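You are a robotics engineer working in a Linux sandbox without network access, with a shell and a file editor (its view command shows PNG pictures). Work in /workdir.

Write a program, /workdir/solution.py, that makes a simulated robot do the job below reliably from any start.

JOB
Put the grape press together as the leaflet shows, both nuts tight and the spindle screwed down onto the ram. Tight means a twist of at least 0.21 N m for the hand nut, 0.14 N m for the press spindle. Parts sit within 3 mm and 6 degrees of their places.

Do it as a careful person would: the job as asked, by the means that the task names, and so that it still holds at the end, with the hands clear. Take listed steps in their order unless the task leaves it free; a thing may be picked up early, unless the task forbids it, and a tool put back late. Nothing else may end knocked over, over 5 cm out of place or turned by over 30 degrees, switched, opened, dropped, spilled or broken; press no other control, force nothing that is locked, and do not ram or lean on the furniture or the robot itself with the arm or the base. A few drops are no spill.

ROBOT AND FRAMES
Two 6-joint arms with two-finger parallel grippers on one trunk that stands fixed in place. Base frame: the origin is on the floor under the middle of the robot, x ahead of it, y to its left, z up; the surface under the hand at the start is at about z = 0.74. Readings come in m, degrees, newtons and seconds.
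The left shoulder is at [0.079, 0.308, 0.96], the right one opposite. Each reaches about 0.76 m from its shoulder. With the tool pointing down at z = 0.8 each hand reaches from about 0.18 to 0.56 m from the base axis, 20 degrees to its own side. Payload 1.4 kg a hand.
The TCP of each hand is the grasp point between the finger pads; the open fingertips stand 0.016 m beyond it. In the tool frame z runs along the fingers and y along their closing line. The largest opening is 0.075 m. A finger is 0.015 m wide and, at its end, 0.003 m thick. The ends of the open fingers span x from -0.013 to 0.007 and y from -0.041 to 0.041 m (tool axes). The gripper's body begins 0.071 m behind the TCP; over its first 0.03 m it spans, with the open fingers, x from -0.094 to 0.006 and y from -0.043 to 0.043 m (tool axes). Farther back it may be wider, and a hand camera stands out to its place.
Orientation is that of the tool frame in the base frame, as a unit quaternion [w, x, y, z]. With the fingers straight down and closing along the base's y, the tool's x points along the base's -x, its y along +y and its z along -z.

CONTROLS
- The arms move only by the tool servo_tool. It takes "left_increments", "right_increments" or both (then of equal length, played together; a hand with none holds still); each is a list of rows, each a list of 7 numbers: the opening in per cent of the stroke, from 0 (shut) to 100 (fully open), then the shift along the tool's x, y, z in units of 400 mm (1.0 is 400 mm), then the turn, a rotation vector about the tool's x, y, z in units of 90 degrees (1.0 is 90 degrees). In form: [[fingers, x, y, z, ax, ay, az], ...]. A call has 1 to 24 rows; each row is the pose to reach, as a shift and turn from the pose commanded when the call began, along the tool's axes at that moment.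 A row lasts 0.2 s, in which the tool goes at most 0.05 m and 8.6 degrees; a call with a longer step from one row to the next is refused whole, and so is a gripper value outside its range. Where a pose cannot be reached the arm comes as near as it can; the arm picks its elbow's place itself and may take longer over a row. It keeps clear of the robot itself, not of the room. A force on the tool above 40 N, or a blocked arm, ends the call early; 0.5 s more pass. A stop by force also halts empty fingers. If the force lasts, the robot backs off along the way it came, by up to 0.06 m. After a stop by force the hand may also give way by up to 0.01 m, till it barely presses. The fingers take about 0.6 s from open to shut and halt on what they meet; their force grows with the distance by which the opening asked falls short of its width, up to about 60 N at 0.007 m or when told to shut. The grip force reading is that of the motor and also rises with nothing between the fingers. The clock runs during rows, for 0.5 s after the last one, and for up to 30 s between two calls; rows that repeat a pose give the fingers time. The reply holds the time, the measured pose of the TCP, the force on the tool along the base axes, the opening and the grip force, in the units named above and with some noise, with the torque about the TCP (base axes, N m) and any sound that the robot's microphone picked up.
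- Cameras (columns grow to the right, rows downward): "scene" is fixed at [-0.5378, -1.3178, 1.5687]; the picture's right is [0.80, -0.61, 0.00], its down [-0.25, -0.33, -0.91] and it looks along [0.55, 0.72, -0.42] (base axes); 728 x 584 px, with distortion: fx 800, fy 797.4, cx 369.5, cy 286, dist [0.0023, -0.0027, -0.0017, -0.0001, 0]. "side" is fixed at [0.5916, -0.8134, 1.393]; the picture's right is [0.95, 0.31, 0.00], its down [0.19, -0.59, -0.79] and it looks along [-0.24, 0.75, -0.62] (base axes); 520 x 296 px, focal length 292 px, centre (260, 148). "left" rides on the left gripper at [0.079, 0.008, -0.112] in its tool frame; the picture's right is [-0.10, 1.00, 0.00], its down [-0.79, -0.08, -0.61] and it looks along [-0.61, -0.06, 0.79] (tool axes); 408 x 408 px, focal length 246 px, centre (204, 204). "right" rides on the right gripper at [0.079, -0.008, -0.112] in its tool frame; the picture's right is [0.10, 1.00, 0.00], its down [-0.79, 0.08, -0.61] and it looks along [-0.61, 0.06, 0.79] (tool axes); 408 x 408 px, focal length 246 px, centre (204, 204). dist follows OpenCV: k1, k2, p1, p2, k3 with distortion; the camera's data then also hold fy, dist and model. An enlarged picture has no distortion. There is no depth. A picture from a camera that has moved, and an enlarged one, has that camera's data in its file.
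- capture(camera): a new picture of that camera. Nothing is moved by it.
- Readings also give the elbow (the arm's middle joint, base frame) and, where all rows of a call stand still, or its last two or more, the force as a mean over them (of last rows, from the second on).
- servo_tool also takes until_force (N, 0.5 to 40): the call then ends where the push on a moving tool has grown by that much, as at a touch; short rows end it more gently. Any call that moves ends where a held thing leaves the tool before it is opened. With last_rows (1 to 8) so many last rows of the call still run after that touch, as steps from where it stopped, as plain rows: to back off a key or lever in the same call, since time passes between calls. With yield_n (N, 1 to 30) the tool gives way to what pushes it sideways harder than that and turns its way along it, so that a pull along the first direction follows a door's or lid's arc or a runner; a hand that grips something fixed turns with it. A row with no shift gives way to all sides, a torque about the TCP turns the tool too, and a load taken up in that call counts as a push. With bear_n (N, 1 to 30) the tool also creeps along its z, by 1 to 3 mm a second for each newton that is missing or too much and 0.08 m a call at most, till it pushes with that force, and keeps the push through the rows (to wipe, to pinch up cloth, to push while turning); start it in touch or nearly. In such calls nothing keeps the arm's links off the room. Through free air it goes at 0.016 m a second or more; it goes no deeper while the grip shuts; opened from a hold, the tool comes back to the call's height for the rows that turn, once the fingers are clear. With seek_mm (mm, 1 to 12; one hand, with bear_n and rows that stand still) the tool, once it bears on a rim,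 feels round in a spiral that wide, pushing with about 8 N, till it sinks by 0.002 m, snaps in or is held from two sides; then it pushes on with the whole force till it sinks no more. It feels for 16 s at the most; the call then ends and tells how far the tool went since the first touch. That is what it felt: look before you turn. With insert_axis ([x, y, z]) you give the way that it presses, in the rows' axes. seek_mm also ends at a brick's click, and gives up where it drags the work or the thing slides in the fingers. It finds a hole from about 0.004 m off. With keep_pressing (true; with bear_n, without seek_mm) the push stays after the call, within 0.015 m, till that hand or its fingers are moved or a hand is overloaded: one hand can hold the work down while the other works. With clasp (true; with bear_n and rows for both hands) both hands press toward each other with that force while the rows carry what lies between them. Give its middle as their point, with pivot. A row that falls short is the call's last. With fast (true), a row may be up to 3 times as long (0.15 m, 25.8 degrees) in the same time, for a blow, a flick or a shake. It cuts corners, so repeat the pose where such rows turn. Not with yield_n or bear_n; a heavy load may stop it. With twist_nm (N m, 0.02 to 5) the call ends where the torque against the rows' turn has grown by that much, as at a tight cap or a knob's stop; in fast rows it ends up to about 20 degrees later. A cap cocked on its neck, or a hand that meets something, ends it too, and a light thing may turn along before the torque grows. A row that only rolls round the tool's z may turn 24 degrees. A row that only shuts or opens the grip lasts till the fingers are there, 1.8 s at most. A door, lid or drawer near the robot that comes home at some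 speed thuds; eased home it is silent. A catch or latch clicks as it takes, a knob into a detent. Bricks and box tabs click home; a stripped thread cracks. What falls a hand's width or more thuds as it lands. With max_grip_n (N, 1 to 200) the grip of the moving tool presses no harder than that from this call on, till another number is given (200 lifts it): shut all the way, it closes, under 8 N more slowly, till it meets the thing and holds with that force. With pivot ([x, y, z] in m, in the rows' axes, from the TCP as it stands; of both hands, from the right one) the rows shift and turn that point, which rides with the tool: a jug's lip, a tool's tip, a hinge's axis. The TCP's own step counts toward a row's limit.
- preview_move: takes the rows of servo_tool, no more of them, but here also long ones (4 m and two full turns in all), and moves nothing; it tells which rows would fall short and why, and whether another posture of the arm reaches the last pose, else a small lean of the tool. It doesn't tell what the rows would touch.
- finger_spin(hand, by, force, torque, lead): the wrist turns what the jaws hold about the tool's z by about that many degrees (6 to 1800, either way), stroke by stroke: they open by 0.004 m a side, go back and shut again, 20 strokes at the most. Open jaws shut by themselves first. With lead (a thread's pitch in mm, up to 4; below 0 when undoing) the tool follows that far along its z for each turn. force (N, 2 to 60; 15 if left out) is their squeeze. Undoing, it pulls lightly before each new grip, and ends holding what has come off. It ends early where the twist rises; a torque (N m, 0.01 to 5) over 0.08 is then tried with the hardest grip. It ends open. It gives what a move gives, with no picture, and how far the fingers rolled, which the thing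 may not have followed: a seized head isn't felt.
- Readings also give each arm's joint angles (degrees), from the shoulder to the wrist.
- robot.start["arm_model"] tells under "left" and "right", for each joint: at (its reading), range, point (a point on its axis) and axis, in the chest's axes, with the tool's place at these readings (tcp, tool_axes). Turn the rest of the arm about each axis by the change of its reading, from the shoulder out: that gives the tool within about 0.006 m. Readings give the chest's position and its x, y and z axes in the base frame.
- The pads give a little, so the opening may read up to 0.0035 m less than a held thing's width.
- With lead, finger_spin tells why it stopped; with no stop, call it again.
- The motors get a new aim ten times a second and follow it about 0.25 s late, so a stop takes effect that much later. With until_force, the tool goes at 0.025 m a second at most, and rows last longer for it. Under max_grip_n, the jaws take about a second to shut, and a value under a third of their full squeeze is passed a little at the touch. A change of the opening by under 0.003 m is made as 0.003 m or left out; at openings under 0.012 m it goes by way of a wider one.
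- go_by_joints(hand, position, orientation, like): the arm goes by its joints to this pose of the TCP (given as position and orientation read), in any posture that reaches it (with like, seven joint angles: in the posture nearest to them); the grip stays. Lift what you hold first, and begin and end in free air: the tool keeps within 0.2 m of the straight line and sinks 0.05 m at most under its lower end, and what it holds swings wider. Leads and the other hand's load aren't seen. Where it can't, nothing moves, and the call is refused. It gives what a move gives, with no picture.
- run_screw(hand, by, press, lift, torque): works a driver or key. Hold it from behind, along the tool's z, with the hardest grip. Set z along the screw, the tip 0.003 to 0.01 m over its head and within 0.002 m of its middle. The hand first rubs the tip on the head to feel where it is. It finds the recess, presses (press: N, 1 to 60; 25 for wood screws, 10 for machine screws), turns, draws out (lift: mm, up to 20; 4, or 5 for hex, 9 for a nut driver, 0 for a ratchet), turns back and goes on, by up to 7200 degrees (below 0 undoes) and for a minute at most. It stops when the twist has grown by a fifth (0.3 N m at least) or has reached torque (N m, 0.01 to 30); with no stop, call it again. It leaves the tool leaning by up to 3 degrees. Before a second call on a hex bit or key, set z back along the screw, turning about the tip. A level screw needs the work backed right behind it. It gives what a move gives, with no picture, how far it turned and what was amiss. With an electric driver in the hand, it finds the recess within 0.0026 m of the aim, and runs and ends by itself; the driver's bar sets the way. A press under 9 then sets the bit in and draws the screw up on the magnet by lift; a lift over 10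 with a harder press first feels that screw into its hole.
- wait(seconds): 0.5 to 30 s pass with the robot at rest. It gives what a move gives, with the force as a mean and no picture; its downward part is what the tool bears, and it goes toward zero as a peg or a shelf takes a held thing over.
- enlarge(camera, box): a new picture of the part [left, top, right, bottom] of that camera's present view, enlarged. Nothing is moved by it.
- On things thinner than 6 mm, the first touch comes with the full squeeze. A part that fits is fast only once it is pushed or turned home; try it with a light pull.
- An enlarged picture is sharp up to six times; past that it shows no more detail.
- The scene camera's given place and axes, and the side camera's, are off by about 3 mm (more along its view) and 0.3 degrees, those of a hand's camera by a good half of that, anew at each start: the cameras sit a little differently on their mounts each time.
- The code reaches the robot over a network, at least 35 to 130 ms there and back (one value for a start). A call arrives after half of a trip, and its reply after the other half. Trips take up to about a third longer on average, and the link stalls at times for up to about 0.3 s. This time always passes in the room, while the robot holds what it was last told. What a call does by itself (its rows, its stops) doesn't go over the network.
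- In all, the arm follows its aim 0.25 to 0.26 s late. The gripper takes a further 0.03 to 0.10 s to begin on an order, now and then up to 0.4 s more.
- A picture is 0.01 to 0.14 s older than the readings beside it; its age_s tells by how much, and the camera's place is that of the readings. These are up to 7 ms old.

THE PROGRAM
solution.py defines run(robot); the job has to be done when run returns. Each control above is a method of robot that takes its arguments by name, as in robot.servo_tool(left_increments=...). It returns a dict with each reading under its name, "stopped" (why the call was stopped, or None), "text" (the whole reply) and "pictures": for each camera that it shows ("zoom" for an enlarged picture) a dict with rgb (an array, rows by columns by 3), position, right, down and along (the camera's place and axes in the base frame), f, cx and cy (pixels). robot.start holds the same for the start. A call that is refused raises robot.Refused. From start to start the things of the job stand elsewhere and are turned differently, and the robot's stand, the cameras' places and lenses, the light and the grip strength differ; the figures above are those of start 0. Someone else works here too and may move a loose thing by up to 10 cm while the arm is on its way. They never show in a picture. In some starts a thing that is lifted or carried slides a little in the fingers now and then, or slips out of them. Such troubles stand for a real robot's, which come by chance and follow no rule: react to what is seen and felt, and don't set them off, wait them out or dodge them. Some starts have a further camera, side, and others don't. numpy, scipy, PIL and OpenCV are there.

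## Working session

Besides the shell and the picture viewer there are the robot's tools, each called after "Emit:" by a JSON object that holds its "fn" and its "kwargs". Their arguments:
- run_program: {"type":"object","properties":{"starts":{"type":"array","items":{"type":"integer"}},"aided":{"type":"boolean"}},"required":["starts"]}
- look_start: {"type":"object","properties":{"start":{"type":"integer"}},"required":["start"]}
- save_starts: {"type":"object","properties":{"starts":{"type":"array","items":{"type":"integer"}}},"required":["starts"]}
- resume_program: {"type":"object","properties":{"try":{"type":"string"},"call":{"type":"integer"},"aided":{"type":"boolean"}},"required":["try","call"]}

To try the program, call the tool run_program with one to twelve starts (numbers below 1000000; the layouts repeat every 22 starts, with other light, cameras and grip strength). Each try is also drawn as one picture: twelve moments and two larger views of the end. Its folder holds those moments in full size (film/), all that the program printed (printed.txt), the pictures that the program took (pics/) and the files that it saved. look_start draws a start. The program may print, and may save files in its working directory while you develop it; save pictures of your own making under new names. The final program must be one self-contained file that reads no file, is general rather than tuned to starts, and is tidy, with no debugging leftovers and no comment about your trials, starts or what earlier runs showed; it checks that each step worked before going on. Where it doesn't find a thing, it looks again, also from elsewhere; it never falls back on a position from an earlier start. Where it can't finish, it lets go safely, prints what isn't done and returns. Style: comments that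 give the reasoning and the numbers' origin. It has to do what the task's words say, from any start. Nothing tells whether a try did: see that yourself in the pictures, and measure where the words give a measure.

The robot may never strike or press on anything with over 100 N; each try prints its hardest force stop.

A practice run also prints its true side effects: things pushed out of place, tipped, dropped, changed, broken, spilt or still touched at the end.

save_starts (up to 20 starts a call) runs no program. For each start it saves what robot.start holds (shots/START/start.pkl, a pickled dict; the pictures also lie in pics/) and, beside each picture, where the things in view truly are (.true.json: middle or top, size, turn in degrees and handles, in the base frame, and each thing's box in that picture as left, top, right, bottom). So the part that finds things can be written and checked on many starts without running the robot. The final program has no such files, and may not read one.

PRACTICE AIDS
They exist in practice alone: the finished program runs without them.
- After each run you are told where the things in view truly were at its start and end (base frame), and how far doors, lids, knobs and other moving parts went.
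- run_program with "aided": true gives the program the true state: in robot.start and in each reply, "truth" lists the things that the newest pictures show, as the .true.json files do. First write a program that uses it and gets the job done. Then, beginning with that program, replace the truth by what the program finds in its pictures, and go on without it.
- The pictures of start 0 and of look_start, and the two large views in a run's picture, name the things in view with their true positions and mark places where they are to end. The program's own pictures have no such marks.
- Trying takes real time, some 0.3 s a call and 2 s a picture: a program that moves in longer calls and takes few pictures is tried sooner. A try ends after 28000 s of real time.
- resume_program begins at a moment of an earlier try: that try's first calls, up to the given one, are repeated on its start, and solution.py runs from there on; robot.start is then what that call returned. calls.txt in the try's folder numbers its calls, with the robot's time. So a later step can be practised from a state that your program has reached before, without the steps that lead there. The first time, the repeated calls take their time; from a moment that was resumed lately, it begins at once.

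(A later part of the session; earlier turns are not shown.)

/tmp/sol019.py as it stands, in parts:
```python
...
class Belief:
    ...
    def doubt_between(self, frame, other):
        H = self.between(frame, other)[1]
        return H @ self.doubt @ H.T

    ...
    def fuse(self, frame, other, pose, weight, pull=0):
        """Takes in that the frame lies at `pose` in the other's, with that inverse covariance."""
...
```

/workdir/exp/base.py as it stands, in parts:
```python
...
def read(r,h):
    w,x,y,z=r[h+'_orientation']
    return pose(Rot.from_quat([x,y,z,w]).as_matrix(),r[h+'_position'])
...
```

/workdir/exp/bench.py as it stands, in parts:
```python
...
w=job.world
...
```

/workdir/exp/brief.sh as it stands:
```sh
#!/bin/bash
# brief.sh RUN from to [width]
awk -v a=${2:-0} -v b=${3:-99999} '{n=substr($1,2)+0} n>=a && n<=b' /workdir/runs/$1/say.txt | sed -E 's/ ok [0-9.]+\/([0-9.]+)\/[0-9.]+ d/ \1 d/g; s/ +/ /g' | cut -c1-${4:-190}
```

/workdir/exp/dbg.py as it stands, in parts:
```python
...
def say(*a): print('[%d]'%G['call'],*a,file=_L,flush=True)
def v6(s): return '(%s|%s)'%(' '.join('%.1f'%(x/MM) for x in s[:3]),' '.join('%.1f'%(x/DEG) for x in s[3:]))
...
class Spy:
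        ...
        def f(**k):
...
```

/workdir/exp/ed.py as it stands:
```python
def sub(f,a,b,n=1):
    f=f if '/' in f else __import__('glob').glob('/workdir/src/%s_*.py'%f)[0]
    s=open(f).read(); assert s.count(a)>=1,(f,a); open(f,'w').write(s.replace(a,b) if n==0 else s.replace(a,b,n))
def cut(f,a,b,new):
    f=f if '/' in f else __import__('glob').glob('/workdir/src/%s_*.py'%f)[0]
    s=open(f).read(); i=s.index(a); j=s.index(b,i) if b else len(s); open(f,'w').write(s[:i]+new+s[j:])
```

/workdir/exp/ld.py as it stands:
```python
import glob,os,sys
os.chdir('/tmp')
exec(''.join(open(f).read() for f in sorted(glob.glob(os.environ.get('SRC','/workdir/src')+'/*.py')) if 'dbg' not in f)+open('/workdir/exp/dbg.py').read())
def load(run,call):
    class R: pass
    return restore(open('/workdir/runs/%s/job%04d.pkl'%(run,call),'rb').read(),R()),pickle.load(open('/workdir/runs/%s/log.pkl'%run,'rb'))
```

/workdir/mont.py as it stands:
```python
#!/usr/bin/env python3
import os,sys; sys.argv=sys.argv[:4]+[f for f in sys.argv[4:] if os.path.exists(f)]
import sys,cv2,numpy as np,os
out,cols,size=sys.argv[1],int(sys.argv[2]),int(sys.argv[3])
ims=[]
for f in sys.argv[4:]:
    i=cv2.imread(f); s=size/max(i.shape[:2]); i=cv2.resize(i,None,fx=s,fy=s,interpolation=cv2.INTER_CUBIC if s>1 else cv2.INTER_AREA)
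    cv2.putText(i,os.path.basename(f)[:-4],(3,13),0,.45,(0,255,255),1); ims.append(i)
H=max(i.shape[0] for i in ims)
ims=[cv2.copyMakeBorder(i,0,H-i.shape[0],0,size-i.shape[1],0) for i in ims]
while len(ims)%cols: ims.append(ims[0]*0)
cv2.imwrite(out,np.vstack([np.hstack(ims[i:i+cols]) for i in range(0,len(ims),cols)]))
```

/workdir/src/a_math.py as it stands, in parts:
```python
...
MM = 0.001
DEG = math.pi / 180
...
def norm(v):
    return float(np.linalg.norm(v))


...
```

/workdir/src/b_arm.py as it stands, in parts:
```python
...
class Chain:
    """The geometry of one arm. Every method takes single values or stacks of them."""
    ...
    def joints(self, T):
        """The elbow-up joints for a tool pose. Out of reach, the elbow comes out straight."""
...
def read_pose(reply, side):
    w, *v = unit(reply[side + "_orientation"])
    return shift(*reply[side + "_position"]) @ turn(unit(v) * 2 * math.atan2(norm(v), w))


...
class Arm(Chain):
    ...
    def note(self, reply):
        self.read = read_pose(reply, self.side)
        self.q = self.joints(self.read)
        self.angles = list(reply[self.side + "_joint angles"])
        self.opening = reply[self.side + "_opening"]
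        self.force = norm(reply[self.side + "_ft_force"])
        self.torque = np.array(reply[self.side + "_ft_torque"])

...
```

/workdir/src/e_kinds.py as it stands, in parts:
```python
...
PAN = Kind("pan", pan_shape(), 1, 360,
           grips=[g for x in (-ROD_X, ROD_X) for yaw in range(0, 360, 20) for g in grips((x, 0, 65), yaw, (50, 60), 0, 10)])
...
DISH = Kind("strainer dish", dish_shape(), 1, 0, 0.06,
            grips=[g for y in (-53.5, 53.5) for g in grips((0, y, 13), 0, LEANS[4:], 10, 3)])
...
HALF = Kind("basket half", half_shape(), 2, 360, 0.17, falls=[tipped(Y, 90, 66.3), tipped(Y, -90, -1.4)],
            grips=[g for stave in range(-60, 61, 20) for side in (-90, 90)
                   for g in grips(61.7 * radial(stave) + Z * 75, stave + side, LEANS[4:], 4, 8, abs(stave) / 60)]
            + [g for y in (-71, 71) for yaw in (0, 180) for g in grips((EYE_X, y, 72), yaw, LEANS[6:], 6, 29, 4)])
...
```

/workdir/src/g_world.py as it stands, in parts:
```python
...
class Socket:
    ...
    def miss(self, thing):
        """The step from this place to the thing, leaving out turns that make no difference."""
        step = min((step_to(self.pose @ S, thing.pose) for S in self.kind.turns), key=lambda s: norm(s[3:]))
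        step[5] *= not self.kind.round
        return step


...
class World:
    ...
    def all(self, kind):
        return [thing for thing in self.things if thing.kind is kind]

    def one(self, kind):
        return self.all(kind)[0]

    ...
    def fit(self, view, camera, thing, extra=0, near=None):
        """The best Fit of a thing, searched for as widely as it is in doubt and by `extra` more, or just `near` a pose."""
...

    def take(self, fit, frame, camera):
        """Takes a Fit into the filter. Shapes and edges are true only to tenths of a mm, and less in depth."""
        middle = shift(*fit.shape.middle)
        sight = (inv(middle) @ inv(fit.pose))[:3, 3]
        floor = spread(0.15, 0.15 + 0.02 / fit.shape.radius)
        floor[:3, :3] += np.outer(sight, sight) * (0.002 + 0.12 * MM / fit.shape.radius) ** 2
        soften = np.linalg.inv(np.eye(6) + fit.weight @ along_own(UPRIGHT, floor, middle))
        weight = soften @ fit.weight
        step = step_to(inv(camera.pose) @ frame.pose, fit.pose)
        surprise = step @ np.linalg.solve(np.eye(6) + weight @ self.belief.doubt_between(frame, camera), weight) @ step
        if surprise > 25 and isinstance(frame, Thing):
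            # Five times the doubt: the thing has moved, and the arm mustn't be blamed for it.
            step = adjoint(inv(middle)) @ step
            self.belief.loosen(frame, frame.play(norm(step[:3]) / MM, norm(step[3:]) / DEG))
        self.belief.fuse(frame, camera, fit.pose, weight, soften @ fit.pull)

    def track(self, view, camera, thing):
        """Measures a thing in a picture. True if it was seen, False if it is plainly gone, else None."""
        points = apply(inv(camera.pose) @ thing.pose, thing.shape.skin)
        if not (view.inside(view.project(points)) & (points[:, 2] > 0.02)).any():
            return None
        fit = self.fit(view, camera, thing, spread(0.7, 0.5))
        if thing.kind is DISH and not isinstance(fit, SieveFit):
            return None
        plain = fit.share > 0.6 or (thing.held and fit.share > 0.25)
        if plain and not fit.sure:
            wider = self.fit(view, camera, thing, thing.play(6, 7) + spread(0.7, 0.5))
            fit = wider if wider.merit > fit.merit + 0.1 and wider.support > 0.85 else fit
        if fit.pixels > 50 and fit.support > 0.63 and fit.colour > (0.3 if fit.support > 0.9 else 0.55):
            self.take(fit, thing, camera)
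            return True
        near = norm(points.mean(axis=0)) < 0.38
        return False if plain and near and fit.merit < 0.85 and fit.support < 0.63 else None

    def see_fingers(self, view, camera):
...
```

View /workdir/mine/m.png

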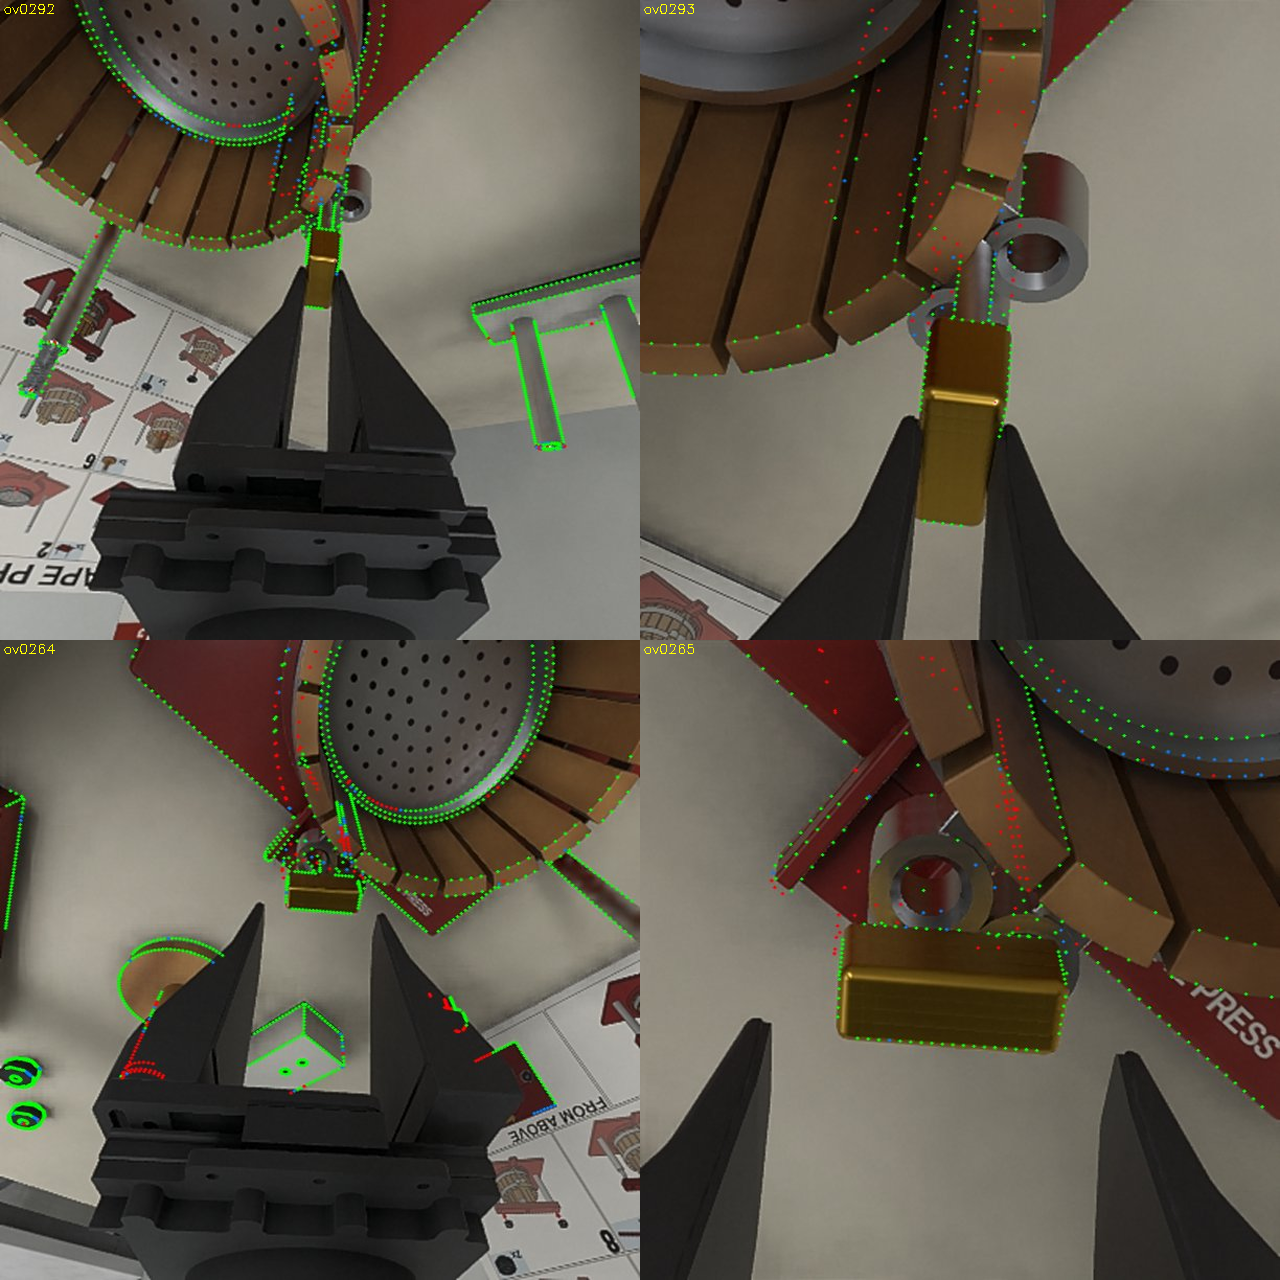

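```bash
cd /workdir && exp/brief.sh 026_start7 150 264 200 | grep -E "study|lower|PUT|PICK|GOAL"| cut -c1-190
```

```text
[150] study pan 0.95 d0.2, half 0.97 d0.1, z:pan 0.93 d0.1, z:half 0.98 d0.1 miss(1.2 -0.1 14.5|-0.2 0.0 -0.1) err[-1.4 0.2 -1. ] t0
[158] study pan 0.93 d0.6, half 0.97 d0.1, z:pan 0.92 d0.2, z:half 0.96 d0.1 miss(-0.1 -0.0 2.8|0.1 -0.3 0.1) err[-1. -0.1 -1.5] t0
[159] lower True (-0.3 0.9 -0.6|0.1 0.0 0.3)
[164] study pan 0.93 d1.6, half 0.96 d1.4, z:pan 0.90 d0.1, z:half 0.97 d0.0 miss(-0.3 -0.0 -0.8|0.0 -0.2 -0.8) err[-1.1 -0.6 -1.2] t0
[165] GOAL basket half
[165] PICK left basket half at [459.1 271.5 781.8] cost 0.9 t=239
[169] study half 0.95 d1.7, z:half 0.93 d0.1 tilt0
[173] study half 0.96 d0.6, z:half 0.95 d0.1 tilt0
[179] study half 0.97 d2.1, z:half 0.97 d0.1 tilt1
[179] PUT left basket half pan [331.7 72.8 752.6] t=254
[183] study pan 0.93 d2.1, half 0.96 d0.0, z:pan 0.91 d0.2, z:half 0.98 d0.0 miss(9.5 -1.1 98.6|-0.4 0.3 0.3) err[ 0.5 -0.1 -0.1] t1
[186] study pan 0.93 d0.3, half 0.95 d0.0, z:pan 0.90 d0.1, z:half 0.97 d0.0 miss(12.3 0.5 99.0|-0.0 0.3 -0.2) err[ 0.9 -0.7 -0.7] t0
[189] study pan 0.94 d0.8, half 0.97 d0.0, z:pan 0.88 d0.4, z:half 0.97 d0.0 miss(12.4 0.6 29.2|-0.1 0.3 -0.2) err[ 0.7 -0.9 -0.4] t0
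[195] study pan 0.96 d0.4, half 0.98 d0.0, z:pan 0.96 d0.3, z:half 0.96 d0.0 miss(12.1 -0.8 15.0|-0.2 0.1 0.0) err[-0. -0.4 -0.6] t0
[201] study pan 0.95 d0.7, half 0.98 d0.0, z:pan 0.95 d0.1, z:half 0.97 d0.0 miss(1.2 -1.3 14.3|-0.1 -0.1 0.1) err[-0.1 -0.2 -1.2] t0
[213] study pan 0.95 d0.5, half 0.96 d0.1, z:pan 0.96 d0.1, z:half 0.97 d0.0 miss(0.3 -1.3 1.8|-0.3 -0.1 0.1) err[ 0.8 -0.3 -1.6] t0
[217] lower True (0.3 -0.6 0.2|-0.2 -0.5 0.3)
[222] study pan 0.93 d1.2, half 0.95 d0.5, z:pan 0.93 d0.1, z:half 0.95 d0.2 miss(-0.8 0.4 -0.3|-0.1 0.1 0.7) err[-0.1 -0.9 -0.8] t0
[223] GOAL staple
[224] PICK right staple at [ 389.4 -352.5 758.8] cost 0.0 t=297
[227] study stap 0.99 d1.2, z:stap 0.99 d0.4 tilt0
[231] study stap 0.97 d0.3, z:stap 0.97 d0.3 tilt0
[240] study stap 1.00 d0.5, z:stap 1.00 d0.1 tilt0
[240] PUT right staple pan [342.5 -10.5 808.8] t=312
[244] study pan 0.89 d4.9, stap 0.98 d0.0, z:pan 0.83 d0.1, z:stap 1.00 d0.1 miss(-1.0 -3.9 49.0|-0.1 0.5 -0.2) err[ 0.3 -0.7 -1.4] t0
[247] study pan 0.87 d0.5, stap 1.00 d0.0, z:pan 0.82 d0.1, z:stap 1.00 d0.1 miss(1.1 -0.3 33.3|0.0 0.2 -0.2) err[ 0.3 -0.7 -1. ] t0
[252] study pan 0.87 d0.2, stap 0.99 d0.0, z:pan 0.84 d0.2, z:stap 1.00 d0.0 miss(0.4 -0.0 23.8|0.2 -0.0 0.5) err[-0.3 -1. -1.6] t0
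[260] lower True (0.9 -0.2 -0.5|0.1 0.1 -0.2)
```

```bash
cd /workdir && export OMP_NUM_THREADS=1 OPENBLAS_NUM_THREADS=1; cat exp/bench.py; cat > /tmp/d1.py <<'E'
exec(open('/workdir/exp/ld.py').read())
for c in (165,223,266,393):
    job,L=load('026_start7',c); w=job.world; pan=w.one(PAN)
    for h in w.all(HALF):
        if h.socket: print(c,v6(h.socket.miss(h)),np.sqrt(np.diag(w.belief.doubt_between(h,pan)))/np.r_[[MM]*3,[DEG]*3])
E
python3 /tmp/d1.py
```

```text
# bench.py RUN [from to] : open-loop replay of the vision events of a run with the present sources
import sys,os,glob,pickle,json,time
run_name=[a for a in sys.argv[1:] if 'start' in a][0]; nums=[int(a) for a in sys.argv[1:] if a.isdigit()]; LO,HI=(nums+[0,99999][len(nums):])
D='/workdir/runs/'+run_name; O='/tmp/b_'+run_name; os.makedirs(O,exist_ok=True); os.chdir(O)
for f in glob.glob('ov*.jpg'): os.remove(f)
exec(''.join(open(f).read() for f in sorted(glob.glob('/workdir/src/*.py')))+open('/workdir/exp/dbg.py').read())
for a in sys.argv[1:]:
    if a.endswith('.py') and 'bench' not in a: exec(open('/workdir/'+a).read())
F=[f for f in sorted(glob.glob(D+'/pics/*.png'),key=lambda f:int(f.split('/')[-1].split('_')[0])) if '/000_' not in f]; st,events=pickle.load(open(D+'/events.pkl','rb'))
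class Rb:
    start=st
    def get(s,p): G['call']=p[3]; return dict(p[1],rgb=cv2.imread(F[p[0]])[...,::-1])
    def capture(s,camera):
        c=[p for p in s.pics if p[2] is None]; p=c[min(s.n,len(c)-1)]; s.n+=1; s.whole=s.get(p); return {'pictures':{camera:s.whole}}
    def enlarge(s,camera,box):
        c=[p for p in s.pics if p[2] is not None]; d=lambda p:np.abs(np.subtract(p[2],box)).max()
        if c and d(min(c,key=d))<(0.3 if s.name=='search' else 9)*(box[2]-box[0]): return {'pictures':{'zoom':s.get(min(c,key=d))}}
        p=s.whole; k=408/(box[2]-box[0]); im=cv2.resize(p['rgb'][box[1]:box[3],box[0]:box[2]],(408,408),interpolation=cv2.INTER_CUBIC)
        return {'pictures':{'zoom':dict(p,rgb=im,f=p['f']*k,cx=(p['cx']-box[0])*k,cy=(p['cy']-box[1])*k)}}
R=Rb(); job=None if os.environ.get('SNAP') else Job(R); G['inev']=1; t0=time.time(); first=0
snaps=sorted(f for f in glob.glob('/tmp/snap_%s_*.pkl'%run_name) if int(f[-8:-4])<=LO)
if snaps and LO: job=restore(open(snaps[-1],'rb').read(),R); first=int(snaps[-1][-8:-4]); G['job']=job
if os.environ.get('SNAP'): job=restore(open(D+'/job%04d.pkl'%int(os.environ['SNAP']),'rb').read(),R); G['job']=job; first=int(os.environ['SNAP'])
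for t in job.world.things: t.shape=t.kind.shape
w=job.world
def thing(c):
    cand=[t for t in w.all(KINDS[c[0]]) if t.known]
    if not cand: return None
    return min(cand,key=lambda t:norm(t.middle-c[1])-(t.held and c[2]))
def place(c):
    if c is None: return None
    if c[0]=='table': return Socket(None,KINDS[c[1]],c[2])
    if c[0]=='rack': return w.racks[c[1]]
    g=job.steps[c[1]][c[2]]; return g.start if c[0]=='start' else g
last=None
for e in events:
    if e['call']<first or e['call']>HI: continue
    if e['name']=='study' and not e['thing'][2] and last!='study' and last!='release' and not LO: snapshot(job,'/tmp/snap_%s_%04d.pkl'%(run_name,e['call']))
    last=e['name']
    if e['name']=='look' and not LO: snapshot(job,'/tmp/snap_%s_%04d.pkl'%(run_name,e['call']))
    if e['name']=='search' and all(t.known for t in w.things): continue
    for h,(q,read,o) in zip(w.hands,e['arms']): h.arm.q,h.arm.read,h.arm.opening=q,read,o
    R.pics,R.n,R.name=e['pics'],0,e['name']; G['call']=e['call']; G['truth']=e['truth']; hand=w.hands[e.get('side')=='right']
    t=thing(e['thing']) if 'thing' in e else 1
    if t is None: say('no thing',e['name'],KINDS[e['thing'][0]].name); continue
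    try:
        if e['name']=='look': w.look(hand)
        elif e['name']=='search': w.search(hand); say('search: missing',[t.kind.name for t in w.things if not t.known])
        elif e['name']=='study': job.workers[hand].study(t,place(e['place']))
        elif e['name']=='glance': job.workers[hand].glance(t,place(e['place']))
        elif e['name']=='bed': w.bed(t,place(e['place']))
        elif e['name']=='grasp': say('PICK',t.kind.name); w.grasp(hand,t,Grip(e['grip'],0))
        elif e['name']=='release': say('RELEASE',t.kind.name); w.release(t,place(e['place']))
    except Trouble: pass
flush_pic(); print('%.0f s'%(time.time()-t0))
165 (-0.2 0.1 -0.3|0.0 -0.1 -0.8) [0.3 0.3 0.3 0.2 0.2 0.3]
223 (-0.7 0.3 -0.1|-0.1 0.1 0.7) [0.3 0.3 0.3 0.2 0.2 0.3]
223 (0.1 -0.3 -0.3|0.1 -0.0 -0.5) [0.3 0.2 0.2 0.1 0.1 0.2]
266 (-0.4 13.5 -0.6|-0.4 0.2 0.7) [1.  1.9 0.3 0.2 0.2 0.7]
266 (0.2 -0.3 -0.4|0.1 0.0 -0.3) [0.3 0.2 0.1 0.1 0.1 0.1]
393 (-0.4 13.4 -0.6|-0.4 0.2 0.7) [1.1 2.  0.3 0.2 0.2 0.7]
393 (0.4 -0.2 -0.2|0.2 0.0 -0.2) [0.3 0.2 0.1 0.1 0.1 0.1]
```

```bash
cd /workdir && export OMP_NUM_THREADS=1 OPENBLAS_NUM_THREADS=1; cat > exp/x1.py <<'E'
_take=World.take
def take(s,fit,frame,camera):
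    b=frame.local.copy(); _take(s,fit,frame,camera)
    if isinstance(frame,Thing) and frame.socket and frame.kind in (HALF,DISH):
        say('     take',frame.kind.name,'%.2f/%.2f/%.2f px %d'%(fit.share,fit.support,fit.colour,fit.pixels),'merit %.2f sure %s'%(fit.merit,fit.sure),[ '%.2f/%.2f/%.2f'%(f.merit,f.support,f.colour) for f in G['fits']],v6(frame.socket.miss(frame)))
World.take=take
E
SNAP=223 python3 exp/bench.py 026_start7 223 300 exp/x1.py; grep -E "take basket|study" /tmp/b_026_start7/say.txt | cut -c1-210 | head -50; sed -n '/^class Fit/,/^class SieveFit/p' src/d_vision.py
```

```text
[226]   study  tilt0
class Fit:
    """A shape's pose fitted to a picture, from a guess whose covariance is `doubt`, or from a better `start`.

    pose      in the camera's frame
    weight    what the picture alone says of it: the inverse covariance of a step along the shape's axes
    share     how much of the outline is in view, and pixels: how long that is
    support   how much of that lies on edges of the picture
    colour    how much of the surface in view has the right colour
    """

    def __init__(self, view, shape, guess, doubt, hidden=None, start=None, reach=None):
        depth = max(apply(guess, shape.middle)[2], 0.03)
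        view = view.reduced(view.focal / depth / shape.finest)
        self.view, self.shape, self.pose = view, shape, guess if start is None else start
        self.guess, self.prior = guess, np.linalg.inv(doubt)
        self.hidden = (lambda points: hidden(apply(self.pose, points))) if hidden else None
        self.share = self.pixels = self.support = self.colour = 0.0
        self.scale = view.focal / depth
        about_middle = adjoint(shift(*-shape.middle))
        across = guess[:2, :3] @ (about_middle @ doubt @ about_middle.T)[:3, :3] @ guess[:2, :3].T
        if self.draw_in(self.scale * (reach or math.sqrt(np.linalg.eigvalsh(across)[-1]))):
            spots, eye = view.project(apply(self.pose, shape.spots)), inv(self.pose)[:3, 3]
            seen = view.inside(spots) & ~shape.hides(shape.skin, eye)
            if hidden:
                seen &= ~self.hidden(shape.skin)
            weights, (x, y) = shape.telling(eye)[seen], np.round(spots[seen]).astype(int).T
            colours = [view.stuffs[stuff][j - 1:j + 2, i - 1:i + 2].max() for stuff, i, j in zip(shape.stuff[seen], x, y)]
            self.colour = (weights @ np.array(colours) + 0.7) / (weights.sum() + 1)

    @property
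    def merit(self):
        return self.support + 0.5 * self.colour

    @property
    def sure(self):
        return self.support > 0.8 and self.colour > 0.7

    def draw_in(self, sigma):
        """Scans a reduced picture some `sigma` pixels round the pose, then refines it up to full size."""
        coarse = self.view.reduced(max(sigma / 6, min(sigma / 2, self.shape.radius * self.scale / 40)))
        sigma *= coarse.focal / self.view.focal
        reach = int(np.clip(3 * sigma, 2, WIDEST_SCAN))
        edges, colour = scan(coarse, self.shape, self.pose, reach, self.hidden)
        away = np.hypot(*np.mgrid[-reach:reach + 1, -reach:reach + 1]) / (sigma + 1)
        self.pose = shifted(coarse, self.shape, self.pose, edges + 0.3 * colour - 0.008 * away ** 2)
        levels = [self.view]
        while levels[0] is not coarse:
            levels.insert(0, levels[0].halved)
        return (all(self.refine(level, (5, 4, 3, 3) if level is coarse else (3, 2.5, 2)) for level in levels)
                and self.refine(self.view, (2, 2)))

    def samples(self, view, shape):
        """The part of the outline that the picture can show."""
        outline = shape.outline(inv(self.pose)[:3, 3])
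        pixels, _, drawn = trace(view, self.pose, outline)
        seen = view.inside(pixels) & (apply(self.pose, outline.points)[:, 2] > 0.02)
        if self.hidden:
            seen[seen] = ~self.hidden(outline.lifted[seen])
        spans = lengths(outline.pieces)
        self.share, self.pixels = spans[seen].sum() / (spans.sum() + 1e-9), drawn[seen].sum()
        return outline.only(seen)

    def step(self, view, outline, normals, off, weights):
        """A Gauss-Newton step that moves the samples by `off` pixels along their normals."""
        J = np.c_[slopes(view, self.pose, outline.points, normals), off]
        # An edge may be drawn wrong as a whole, however many pixels show it. That much is left unexplained.
        members = (outline.edges == np.unique(outline.edges)[:, None]) * weights
        sums, firm = members @ J, (EDGE_ERROR * self.scale * view.focal / self.view.focal) ** -2
        M = J.T @ (J * weights[:, None]) - sums.T @ (sums / (members.sum(axis=1)[:, None] + firm))
        self.weight, self.pull = M[:6, :6], M[:6, 6]
        step = np.linalg.solve(self.weight + self.prior, self.pull + self.prior @ step_to(self.pose, self.guess))
        self.pose, self.pull = moved(self.pose, step), self.pull - self.weight @ step

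    def refine(self, view, reaches):
        """Draws the outline onto the nearest edges."""
        outline = self.samples(view, self.shape)
        if len(outline.points) < 8:
            return False
        for reach in reaches:
            pixels, normals, drawn = trace(view, self.pose, outline)
            off, clear = view.edges_near(pixels, normals, reach)
            # Eight pixels of clear edge count as one measurement good to a pixel.
            counts = np.minimum(drawn / 8, 1)
            self.step(view, outline, normals, off, counts * clear / (1 + (off / (0.4 * reach)) ** 2))
        slack = 0.1 * MM * self.scale
        on_edge = ramp(clear, 0, 0.4) * ramp(np.abs(off), 1.8 + slack, 0.9 + slack)
        counts = counts * np.where(on_edge > 0.5, np.sqrt(outline.bound), outline.bound)
        self.support = counts @ on_edge / counts.sum() if view is self.view else 0.0
        return True


class SieveFit(Fit):Traceback (most recent call last):
  File "/workdir/exp/bench.py", line 49, in <module>
    elif e['name']=='study': job.workers[hand].study(t,place(e['place']))
                             ~~~~~~~~~~~~~~~~~~~~~~~^^^^^^^^^^^^^^^^^^^^^
  File "<string>", line 2635, in g
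  File "<string>", line 2077, in study
  File "<string>", line 2635, in g
  File "<string>", line 2564, in study
  File "<string>", line 2072, in glance
  File "<string>", line 2635, in g
  File "<string>", line 1579, in look
  File "<string>", line 1569, in see_fingers
  File "<string>", line 3, in take
AttributeError: 'NoneType' object has no attribute 'copy'
```

```bash
cd /workdir && export OMP_NUM_THREADS=1 OPENBLAS_NUM_THREADS=1; sed -i 's/b=frame.local.copy(); //' exp/x1.py; SNAP=223 python3 exp/bench.py 026_start7 223 300 exp/x1.py; grep -E "take basket" /tmp/b_026_start7/say.txt | cut -c1-210 | head -24
```

```text
6 s
[226]      take basket half 0.30/0.76/0.87 px 222 merit 1.19 sure False ['1.19/0.76/0.87'] (1.1 9.5 -0.4|-0.3 0.1 -0.1)
[230]      take basket half 0.32/0.96/0.94 px 224 merit 1.43 sure True ['1.43/0.96/0.94'] (0.3 12.4 -0.5|-0.3 0.2 0.5)
[239]      take basket half 0.26/0.96/0.96 px 190 merit 1.44 sure True ['1.44/0.96/0.96'] (0.3 13.4 -0.6|-0.4 0.2 0.7)
[243]      take basket half 0.50/0.95/0.98 px 614 merit 1.44 sure True ['1.44/0.95/0.98'] (-0.0 -0.3 -0.3|0.1 0.0 -0.4)
[244]      take basket half 0.34/0.78/0.96 px 826 merit 1.26 sure False ['1.26/0.78/0.96'] (-0.0 -0.3 -0.3|0.1 0.0 -0.3)
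[246]      take basket half 0.47/0.94/0.99 px 592 merit 1.44 sure True ['1.44/0.94/0.99'] (-0.0 -0.3 -0.3|0.1 0.0 -0.3)
[247]      take basket half 0.32/0.76/0.96 px 812 merit 1.24 sure False ['1.24/0.76/0.96'] (0.0 -0.2 -0.3|0.1 0.0 -0.3)
[251]      take basket half 0.44/0.93/0.98 px 560 merit 1.42 sure True ['1.42/0.93/0.98'] (0.0 -0.2 -0.4|0.1 0.0 -0.3)
[252]      take basket half 0.32/0.72/0.96 px 825 merit 1.20 sure False ['1.20/0.72/0.96'] (0.1 -0.2 -0.4|0.1 0.0 -0.2)
[264]      take basket half 0.41/0.93/0.99 px 506 merit 1.42 sure True ['1.42/0.93/0.99'] (0.2 -0.2 -0.4|0.1 0.0 -0.2)
[265]      take basket half 0.27/0.72/0.94 px 714 merit 1.19 sure False ['1.19/0.72/0.94'] (0.2 -0.3 -0.4|0.1 0.0 -0.3)
[283]      take basket half 0.37/0.95/0.99 px 546 merit 1.44 sure True ['1.44/0.95/0.99'] (0.2 -0.3 -0.4|0.1 0.0 -0.3)
[284]      take basket half 0.21/0.85/0.96 px 661 merit 1.33 sure True ['1.33/0.85/0.96'] (0.2 -0.3 -0.4|0.1 0.0 -0.3)
[287]      take basket half 0.37/0.98/0.99 px 541 merit 1.47 sure True ['1.47/0.98/0.99'] (0.2 -0.3 -0.4|0.1 0.0 -0.2)
[288]      take basket half 0.22/0.81/0.93 px 682 merit 1.28 sure True ['1.28/0.81/0.93'] (0.2 -0.4 -0.4|0.1 0.0 -0.2)
[292]      take basket half 0.35/0.97/0.99 px 511 merit 1.47 sure True ['1.47/0.97/0.99'] (0.2 -0.4 -0.4|0.1 0.0 -0.2)
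[293]      take basket half 0.22/0.81/0.97 px 703 merit 1.29 sure True ['1.29/0.81/0.97'] (0.0 -0.4 -0.3|0.2 0.0 -0.2)
[299]      take basket half 0.35/0.98/0.99 px 519 merit 1.47 sure True ['1.47/0.98/0.99'] (0.0 -0.4 -0.3|0.2 0.0 -0.2)
[300]      take basket half 0.23/0.85/0.96 px 704 merit 1.33 sure True ['1.33/0.85/0.96'] (-0.0 -0.4 -0.3|0.2 0.1 -0.2)
```

```bash
cd /workdir && python3 mont.py mine/m.png 2 612 runs/026_start7/ov0226.jpg runs/026_start7/ov0230.jpg
```

```text
(no output)
```

View /workdir/mine/m.png

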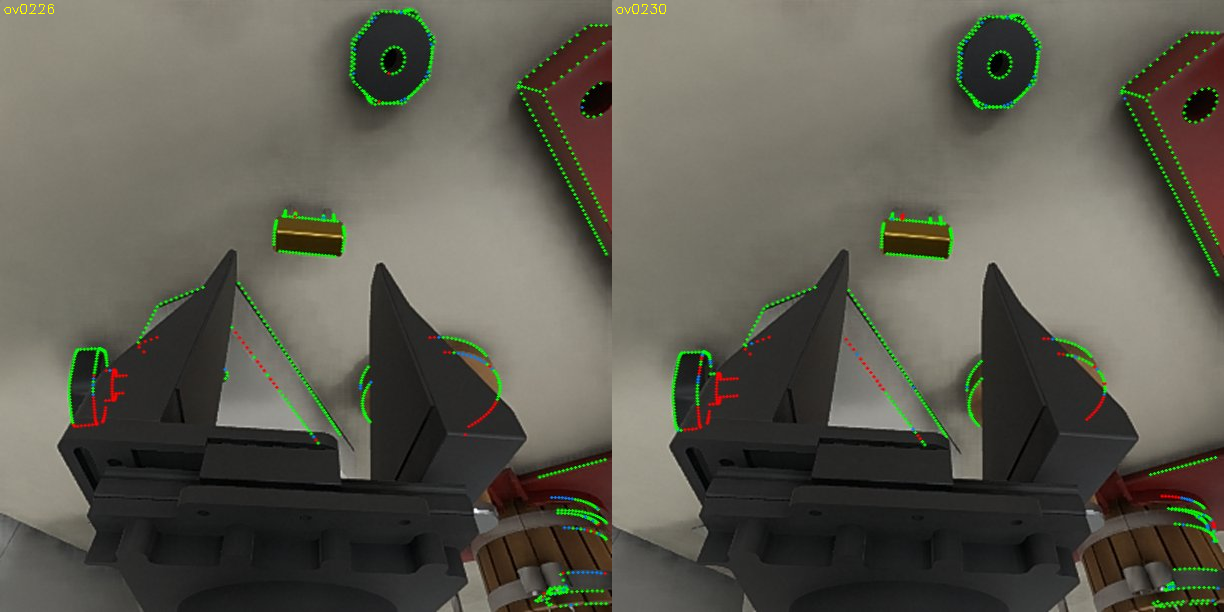

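```bash
cd /workdir && export OMP_NUM_THREADS=1 OPENBLAS_NUM_THREADS=1; cat > /tmp/e.py <<'E'
exec(open('/workdir/exp/ed.py').read())
sub('g','''    def take(self, fit, frame, camera):
        """Takes a Fit into the filter. Shapes and edges are true only to tenths of a mm, and less in depth."""
''','''    def take(self, fit, frame, camera):
        """Takes a Fit into the filter, unless it is too poor for what it claims. True if it was taken."""
        # Shapes and edges are true only to tenths of a mm, and less in depth.
''')
sub('g','''            # Five times the doubt: the thing has moved, and the arm mustn't be blamed for it.
''','''            # Five times the doubt: either the fit is wrong, or the thing has moved and the arm mustn't be blamed for it.
            if norm(sight) > 0.3 and not (fit.sure and fit.share > 0.6):
                return False
''')
sub('g','''        self.belief.fuse(frame, camera, fit.pose, weight, soften @ fit.pull)
''','''        self.belief.fuse(frame, camera, fit.pose, weight, soften @ fit.pull)
        return True
''')
sub('g','''        if plain and not fit.sure:
''','''        near = norm(points.mean(axis=0)) < 0.38
        if (plain and not fit.sure) or (near and fit.share > 0.25 and fit.support < 0.63):
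''')
sub('g','''            self.take(fit, thing, camera)
            return True
        near = norm(points.mean(axis=0)) < 0.38
''','''            return self.take(fit, thing, camera) or None
''')
E
python3 /tmp/e.py; sed -i 's/    _take(s,fit,frame,camera)/    r=_take(s,fit,frame,camera)/; s/^World.take=take/    return r\nWorld.take=take/; s/frame.kind.name,/frame.kind.name,r,/' exp/x1.py;  SNAP=223 python3 exp/bench.py 026_start7 223 255 exp/x1.py; grep -E "take basket" /tmp/b_026_start7/say.txt | cut -c1-210 | head -8;  SNAP=266 python3 exp/bench.py 026_start7 266 295 exp/x1.py; grep -E "take basket" /tmp/b_026_start7/say.txt | cut -c1-210 | head -8
```

```text
3 s
[226]      take basket half False 0.30/0.76/0.87 px 222 merit 1.19 sure False ['1.19/0.76/0.87'] (-0.7 0.3 -0.1|-0.1 0.1 0.7)
[230]      take basket half False 0.30/0.75/0.81 px 212 merit 1.16 sure False ['1.16/0.75/0.81'] (-0.7 0.3 -0.1|-0.1 0.1 0.7)
[239]      take basket half True 0.20/0.65/0.78 px 136 merit 1.03 sure False ['1.03/0.65/0.78'] (-0.7 0.3 -0.3|-0.2 0.1 0.6)
[243]      take basket half True 0.44/0.95/0.91 px 542 merit 1.41 sure True ['1.41/0.95/0.91'] (-0.5 0.2 -0.3|-0.2 0.1 0.6)
[243]      take basket half True 0.44/0.98/0.98 px 590 merit 1.47 sure True ['1.47/0.98/0.98'] (-0.0 -0.3 -0.3|0.1 0.0 -0.5)
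[244]      take basket half True 0.27/0.88/0.88 px 716 merit 1.32 sure True ['1.32/0.88/0.88'] (-0.5 0.1 -0.3|-0.3 0.1 0.7)
[244]      take basket half True 0.27/0.90/0.95 px 756 merit 1.38 sure True ['1.38/0.90/0.95'] (-0.0 -0.3 -0.3|0.1 0.0 -0.4)
[246]      take basket half True 0.44/0.97/0.89 px 582 merit 1.42 sure True ['1.42/0.97/0.89'] (-0.6 0.1 -0.3|-0.2 0.1 0.7)
2 s
[283]      take basket half True 0.31/1.00/0.90 px 601 merit 1.45 sure True ['0.91/0.59/0.65', '1.45/1.00/0.90'] (-0.3 -0.1 -0.6|-0.3 0.2 0.2)
[283]      take basket half True 0.40/0.99/0.99 px 574 merit 1.49 sure True ['1.49/0.99/0.99'] (0.2 -0.3 -0.4|0.1 0.0 -0.3)
[284]      take basket half True 0.21/0.92/0.88 px 916 merit 1.36 sure True ['1.36/0.92/0.88'] (-0.6 -0.1 -0.7|-0.3 0.2 0.1)
[284]      take basket half True 0.23/0.96/0.97 px 697 merit 1.45 sure True ['1.45/0.96/0.97'] (0.3 -0.4 -0.4|0.1 0.0 -0.3)
[287]      take basket half True 0.31/0.98/0.90 px 622 merit 1.43 sure True ['1.43/0.98/0.90'] (-0.7 -0.1 -0.7|-0.3 0.2 0.1)
[287]      take basket half True 0.38/0.99/0.99 px 542 merit 1.49 sure True ['1.49/0.99/0.99'] (0.3 -0.4 -0.4|0.1 -0.0 -0.3)
[288]      take basket half True 0.22/0.92/0.87 px 960 merit 1.36 sure True ['1.36/0.92/0.87'] (-0.7 -0.0 -0.7|-0.3 0.1 0.1)
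[288]      take basket half True 0.23/0.95/0.95 px 710 merit 1.42 sure True ['1.42/0.95/0.95'] (0.3 -0.4 -0.4|0.1 -0.0 -0.3)
```

```bash
cd /workdir && export OMP_NUM_THREADS=1 OPENBLAS_NUM_THREADS=1; cat > /tmp/d2.py <<'E'
exec(open('/workdir/exp/ld.py').read())
for run,c,side in (('026_start4',520,'right'),('026_start8',53,'left'),('026_start8',357,'right'),('026_start10',284,'right')):
    L=pickle.load(open('/workdir/runs/%s/log.pkl'%run,'rb'))
    os.system("grep -E 'PICK|PUT|TUG|SCREW' /workdir/runs/%s/say.txt | awk '{n=substr($1,2)+0} n<=%d' | tail -1; /workdir/exp/brief.sh %s %d %d 150 | tail -4"%(run,c,run,c-14,c))
    ch=Chain(side,[0,0,.96])
    for i in range(c-4,c):
        n,k,r=L[i]
        if side+'_position' in r: print('   ',i+1,n[:5],np.array(r[side+'_position'])*1000,np.array(r[side+'_ft_force']),ch.joints(read_pose(r,side))/DEG,flush=True)
E
python3 /tmp/d2.py
```

```text
[513] PUT right crossbar pan [367.8  21.  865.6] t=587
[513] PUT right crossbar pan [367.8 21. 865.6] t=587
[515] travel 2 (-0.1 -3.1 -6.9|-0.7 0.8 -0.3)
[517] study pan 0.95 d2.6, cros 0.96 d0.1, z:pan 0.97 d0.3, z:cros 0.99 d0.2 miss(2.7 -2.0 61.7|-0.8 -1.4 -0.3) err[0.8 1.2 0.7] t2
[520] TROUBLE something holds the right arm up
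    518 servo [369.4  13.1 938.6] [ 2.4  1.5 -3.6] [ 46.2  42.4  55.   75.5  -4.6 -27.6]
    519 go_by [370.1  11.3 937.7] [-0.2 -0.4 -3.7] [ 45.9  41.8  56.2  74.6  -4.9 -27.6]
    520 go_by [366.8  10.9 938.3] [ 0.2 -0.1 -4.7] [ 46.2  41.9  55.9  75.5  -4.8 -27.8]
[43] PICK left strainer dish at [275.6 339.  748.5] cost 0.0 t=78
[47] settle (-1.2 0.8 0.5|0.1 -0.3 0.1) 0 (-1.2 0.8 0.5|0.1 -0.3 0.1)
[49] study dish 1.00 d0.6, z:dish 1.00 d0.1 tilt0
[49] settle (-1.3 1.6 0.4|0.1 -0.2 0.3) 0 (-1.3 1.6 0.4|0.1 -0.2 0.3)
[53] TROUBLE something holds the left arm up
    50 servo [261.5 384.8 761.6] [-1.1 -0.4  0.9] [ 19.6  23.8 133.5  26.7   0.7  19.1]
    51 go_by [262.9 383.4 763.2] [-0.6 -1.2 -0.8] [ 19.4  23.6 133.2  27.1   0.9  18.6]
    52 go_by [265.  386.7 763.3] [ 1.1  1.4 -0.5] [ 19.6  23.5 133.2  26.6   0.6  19.4]
    53 go_by [259.8 383.2 762.2] [ 0.5 -0.2  0.2] [ 19.6  23.4 134.   26.6   1.   19.1]
[313] PUT right staple parts holder [501.  -51.6 758. ] t=363
[345] study hold 0.91 d2.8, stap 0.96 d0.1, z:hold 0.96 d0.4, z:stap 0.94 d0.0 miss(-3.4 0.3 23.6|0.1 0.0 0.3) err[-0.6 -0.3 -0.6] t2
[351] settle (0.3 3.4 1.3|0.0 -0.1 -0.3) 6 (-3.6 -2.4 -5.2|-0.5 0.8 -0.0)
[353] study hold 0.98 d0.5, stap 0.98 d0.1, z:hold 0.99 d0.2, z:stap 0.99 d0.1 miss(1.7 -4.2 29.1|-0.5 -0.4 -0.0) err[-0.6 0. -2.2] t2
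[357] TROUBLE something holds the right arm up
    354 go_by [494.7 -42.3 826.5] [2.6 1.5 0.8] [ 32.9  59.7  49.1  63.7  -5.4 -54.1]
    355 go_by [492.5 -43.1 826.9] [ 1.9  2.5 -0.7] [ 33.   59.4  49.6  63.9  -5.4 -54.1]
    356 go_by [492.6 -43.1 828.6] [-1.  -1.  -1.7] [ 32.9  59.4  49.2  64.3  -5.5 -54.3]
    357 go_by [497.1 -40.8 830.6] [ 1.6  0.5 -1.5] [ 32.9  59.3  49.   63.5  -5.3 -54. ]
[263] PUT right staple pan [428.  147.6 808.5] t=292
[277] study pan 1.00 d1.4, stap 1.00 d0.1, z:pan no 0.01/0.00/0.00 d0.0, z:stap 1.00 d0.2 miss(0.4 0.6 31.6|-0.2 0.1 -0.2) err[ 1.4 -1.7 0.2] t1
[280] creep [-0. 0. 8.] 3 lag -3.2 (-0.8 -1.5 -3.2|-0.4 0.4 -0.2)
[282] study pan 1.00 d0.6, stap 0.99 d0.1, z:pan no 0.01/0.00/0.00 d0.0, z:stap 0.98 d0.0 miss(1.0 2.0 21.9|0.3 -0.3 0.2) err[ 1.1 -1. -0.5] t2
[284] TROUBLE something holds the right arm up
    283 go_by [406.9 164.2 885.8] [-1.6 -3.2  0.3] [ 51.3  62.1  34.1  56.1 -12.7 -23.2]
    284 go_by [405.6 161.6 873.5] [ 0.2  0.5 -0.3] [ 51.2  62.2  36.3  54.9 -12.9 -23.3]
```

```bash
cd /workdir && export OMP_NUM_THREADS=1 OPENBLAS_NUM_THREADS=1; cat > /tmp/d2.py <<'E'
exec(open('/workdir/exp/ld.py').read())
np.set_printoptions(precision=2,suppress=True,linewidth=200,floatmode='fixed',sign=' ')
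for run,a,c,side in (('026_start8',338,357,'right'),('026_start10',276,284,'right'),('026_start8',49,53,'left')):
    L=pickle.load(open('/workdir/runs/%s/log.pkl'%run,'rb'))
    ch=Chain(side,[0,0,.96]); last=None
    for i in range(a-8,c):
        n,k,r=L[i]
        if side+'_position' in r:
            q=ch.joints(read_pose(r,side))
            if n=='go_by_joints' and last is not None and i>=a:
                cq=ch.joints(read_pose({side+'_position':k['position'],side+'_orientation':k['orientation']},side))
                print(i+1,'cmd-before',(cq-last)/DEG,'moved',(q-last)/DEG,'left',(cq-q)/DEG)
            last=q
    print()
E
python3 /tmp/d2.py
```

```text
341 cmd-before [-0.00 -1.44  1.95 -1.41 -0.27  0.18] moved [-0.02 -0.35  2.34 -1.52 -0.02  0.04] left [ 0.02 -1.09 -0.39  0.10 -0.25  0.14]
342 cmd-before [-0.02 -1.12 -0.82  0.23 -0.34 -0.32] moved [-0.12  0.12 -1.12  0.67 -0.08 -0.10] left [ 0.10 -1.24  0.30 -0.45 -0.26 -0.23]
343 cmd-before [ 0.10 -1.29  1.50 -1.51 -0.25 -0.23] moved [ 0.03 -0.36  1.63 -1.50 -0.06 -0.19] left [ 0.06 -0.93 -0.14 -0.00 -0.19 -0.03]
346 cmd-before [ 0.48  1.35 -1.76  0.76  0.74  0.82] moved [ 0.20  0.13 -0.28  0.17  0.40  0.50] left [ 0.28  1.22 -1.48  0.58  0.34  0.32]
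347 cmd-before [ 0.31  1.46 -1.92  0.84 -0.45  0.37] moved [ 0.05  0.86 -1.52  0.84 -0.31  0.06] left [ 0.26  0.60 -0.40  0.00 -0.14  0.30]
348 cmd-before [ 0.24 -1.21  0.60 -0.71  0.56  0.32] moved [ 0.01 -0.10  0.10 -0.37  0.16 -0.07] left [ 0.23 -1.11  0.50 -0.34  0.40  0.39]
349 cmd-before [ 0.23 -1.25  0.67  0.27 -0.27  0.45] moved [ 0.04 -0.43  1.08 -0.26 -0.27  0.04] left [ 0.19 -0.83 -0.42  0.53 -0.00  0.41]
350 cmd-before [ 0.19  0.95 -1.50  0.68  0.67  0.44] moved [ 0.04  0.35 -0.67  0.60  0.30  0.25] left [ 0.16  0.61 -0.84  0.08  0.37  0.19]
351 cmd-before [ 0.03 -1.17 -0.86 -0.63 -0.25 -0.38] moved [-0.06 -0.23 -1.23 -0.02 -0.18 -0.22] left [ 0.09 -0.94  0.37 -0.62 -0.07 -0.16]
354 cmd-before [ 0.30 -1.32  2.02 -1.14  0.52  0.30] moved [ 0.06 -0.10  1.61 -0.83  0.14  0.01] left [ 0.24 -1.23  0.40 -0.31  0.38  0.29]
355 cmd-before [ 0.24 -1.32  0.45  0.43 -0.19  0.29] moved [ 0.04 -0.30  0.47  0.19 -0.04  0.03] left [ 0.20 -1.02 -0.02  0.25 -0.15  0.27]
356 cmd-before [ 0.04 -1.03 -0.78  0.24 -0.13 -0.23] moved [-0.04 -0.02 -0.36  0.41 -0.13 -0.20] left [ 0.08 -1.01 -0.42 -0.17 -0.00 -0.03]
357 cmd-before [ 0.09 -1.01 -0.42 -0.83  0.52  0.48] moved [ 0.01 -0.06 -0.29 -0.88  0.26  0.30] left [ 0.07 -0.95 -0.13  0.05  0.26  0.18]

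278 cmd-before [ 0.12  1.30 -2.41  0.96 -0.22 -0.29] moved [ 0.09  0.48 -1.24  0.66 -0.01 -0.23] left [ 0.03  0.82 -1.17  0.30 -0.21 -0.06]
279 cmd-before [ 0.03  0.86  0.84 -0.73 -0.21 -0.06] moved [-0.01  0.88  1.13 -0.94  0.00  0.01] left [ 0.04 -0.02 -0.29  0.20 -0.21 -0.07]
280 cmd-before [ 0.04 -2.12  0.38 -0.39 -0.21 -0.07] moved [-0.01 -0.74  0.99 -0.38  0.06  0.16] left [ 0.05 -1.39 -0.61 -0.01 -0.27 -0.22]
283 cmd-before [ 0.46  0.73 -2.41  0.80  0.55  0.78] moved [ 0.26  0.23 -2.06  1.00  0.42  0.28] left [ 0.20  0.50 -0.35 -0.20  0.13  0.51]
284 cmd-before [-0.13  0.54  1.00 -0.59 -0.47 -0.30] moved [-0.10  0.17  2.18 -1.26 -0.17 -0.13] left [-0.03  0.37 -1.18  0.66 -0.31 -0.17]

51 cmd-before [-0.26 -1.14 -0.69  0.56  0.56 -0.63] moved [-0.16 -0.22 -0.27  0.45  0.28 -0.50] left [-0.09 -0.92 -0.43  0.11  0.28 -0.14]
52 cmd-before [ 0.37 -1.04  0.62 -0.99 -0.72  1.00] moved [ 0.20 -0.16 -0.01 -0.55 -0.38  0.75] left [ 0.17 -0.88  0.63 -0.44 -0.33  0.25]
53 cmd-before [-0.19  0.78  0.78  0.35  0.51 -0.59] moved [-0.01 -0.07  0.79  0.05  0.47 -0.22] left [-0.18  0.85 -0.00  0.29  0.05 -0.37]
```

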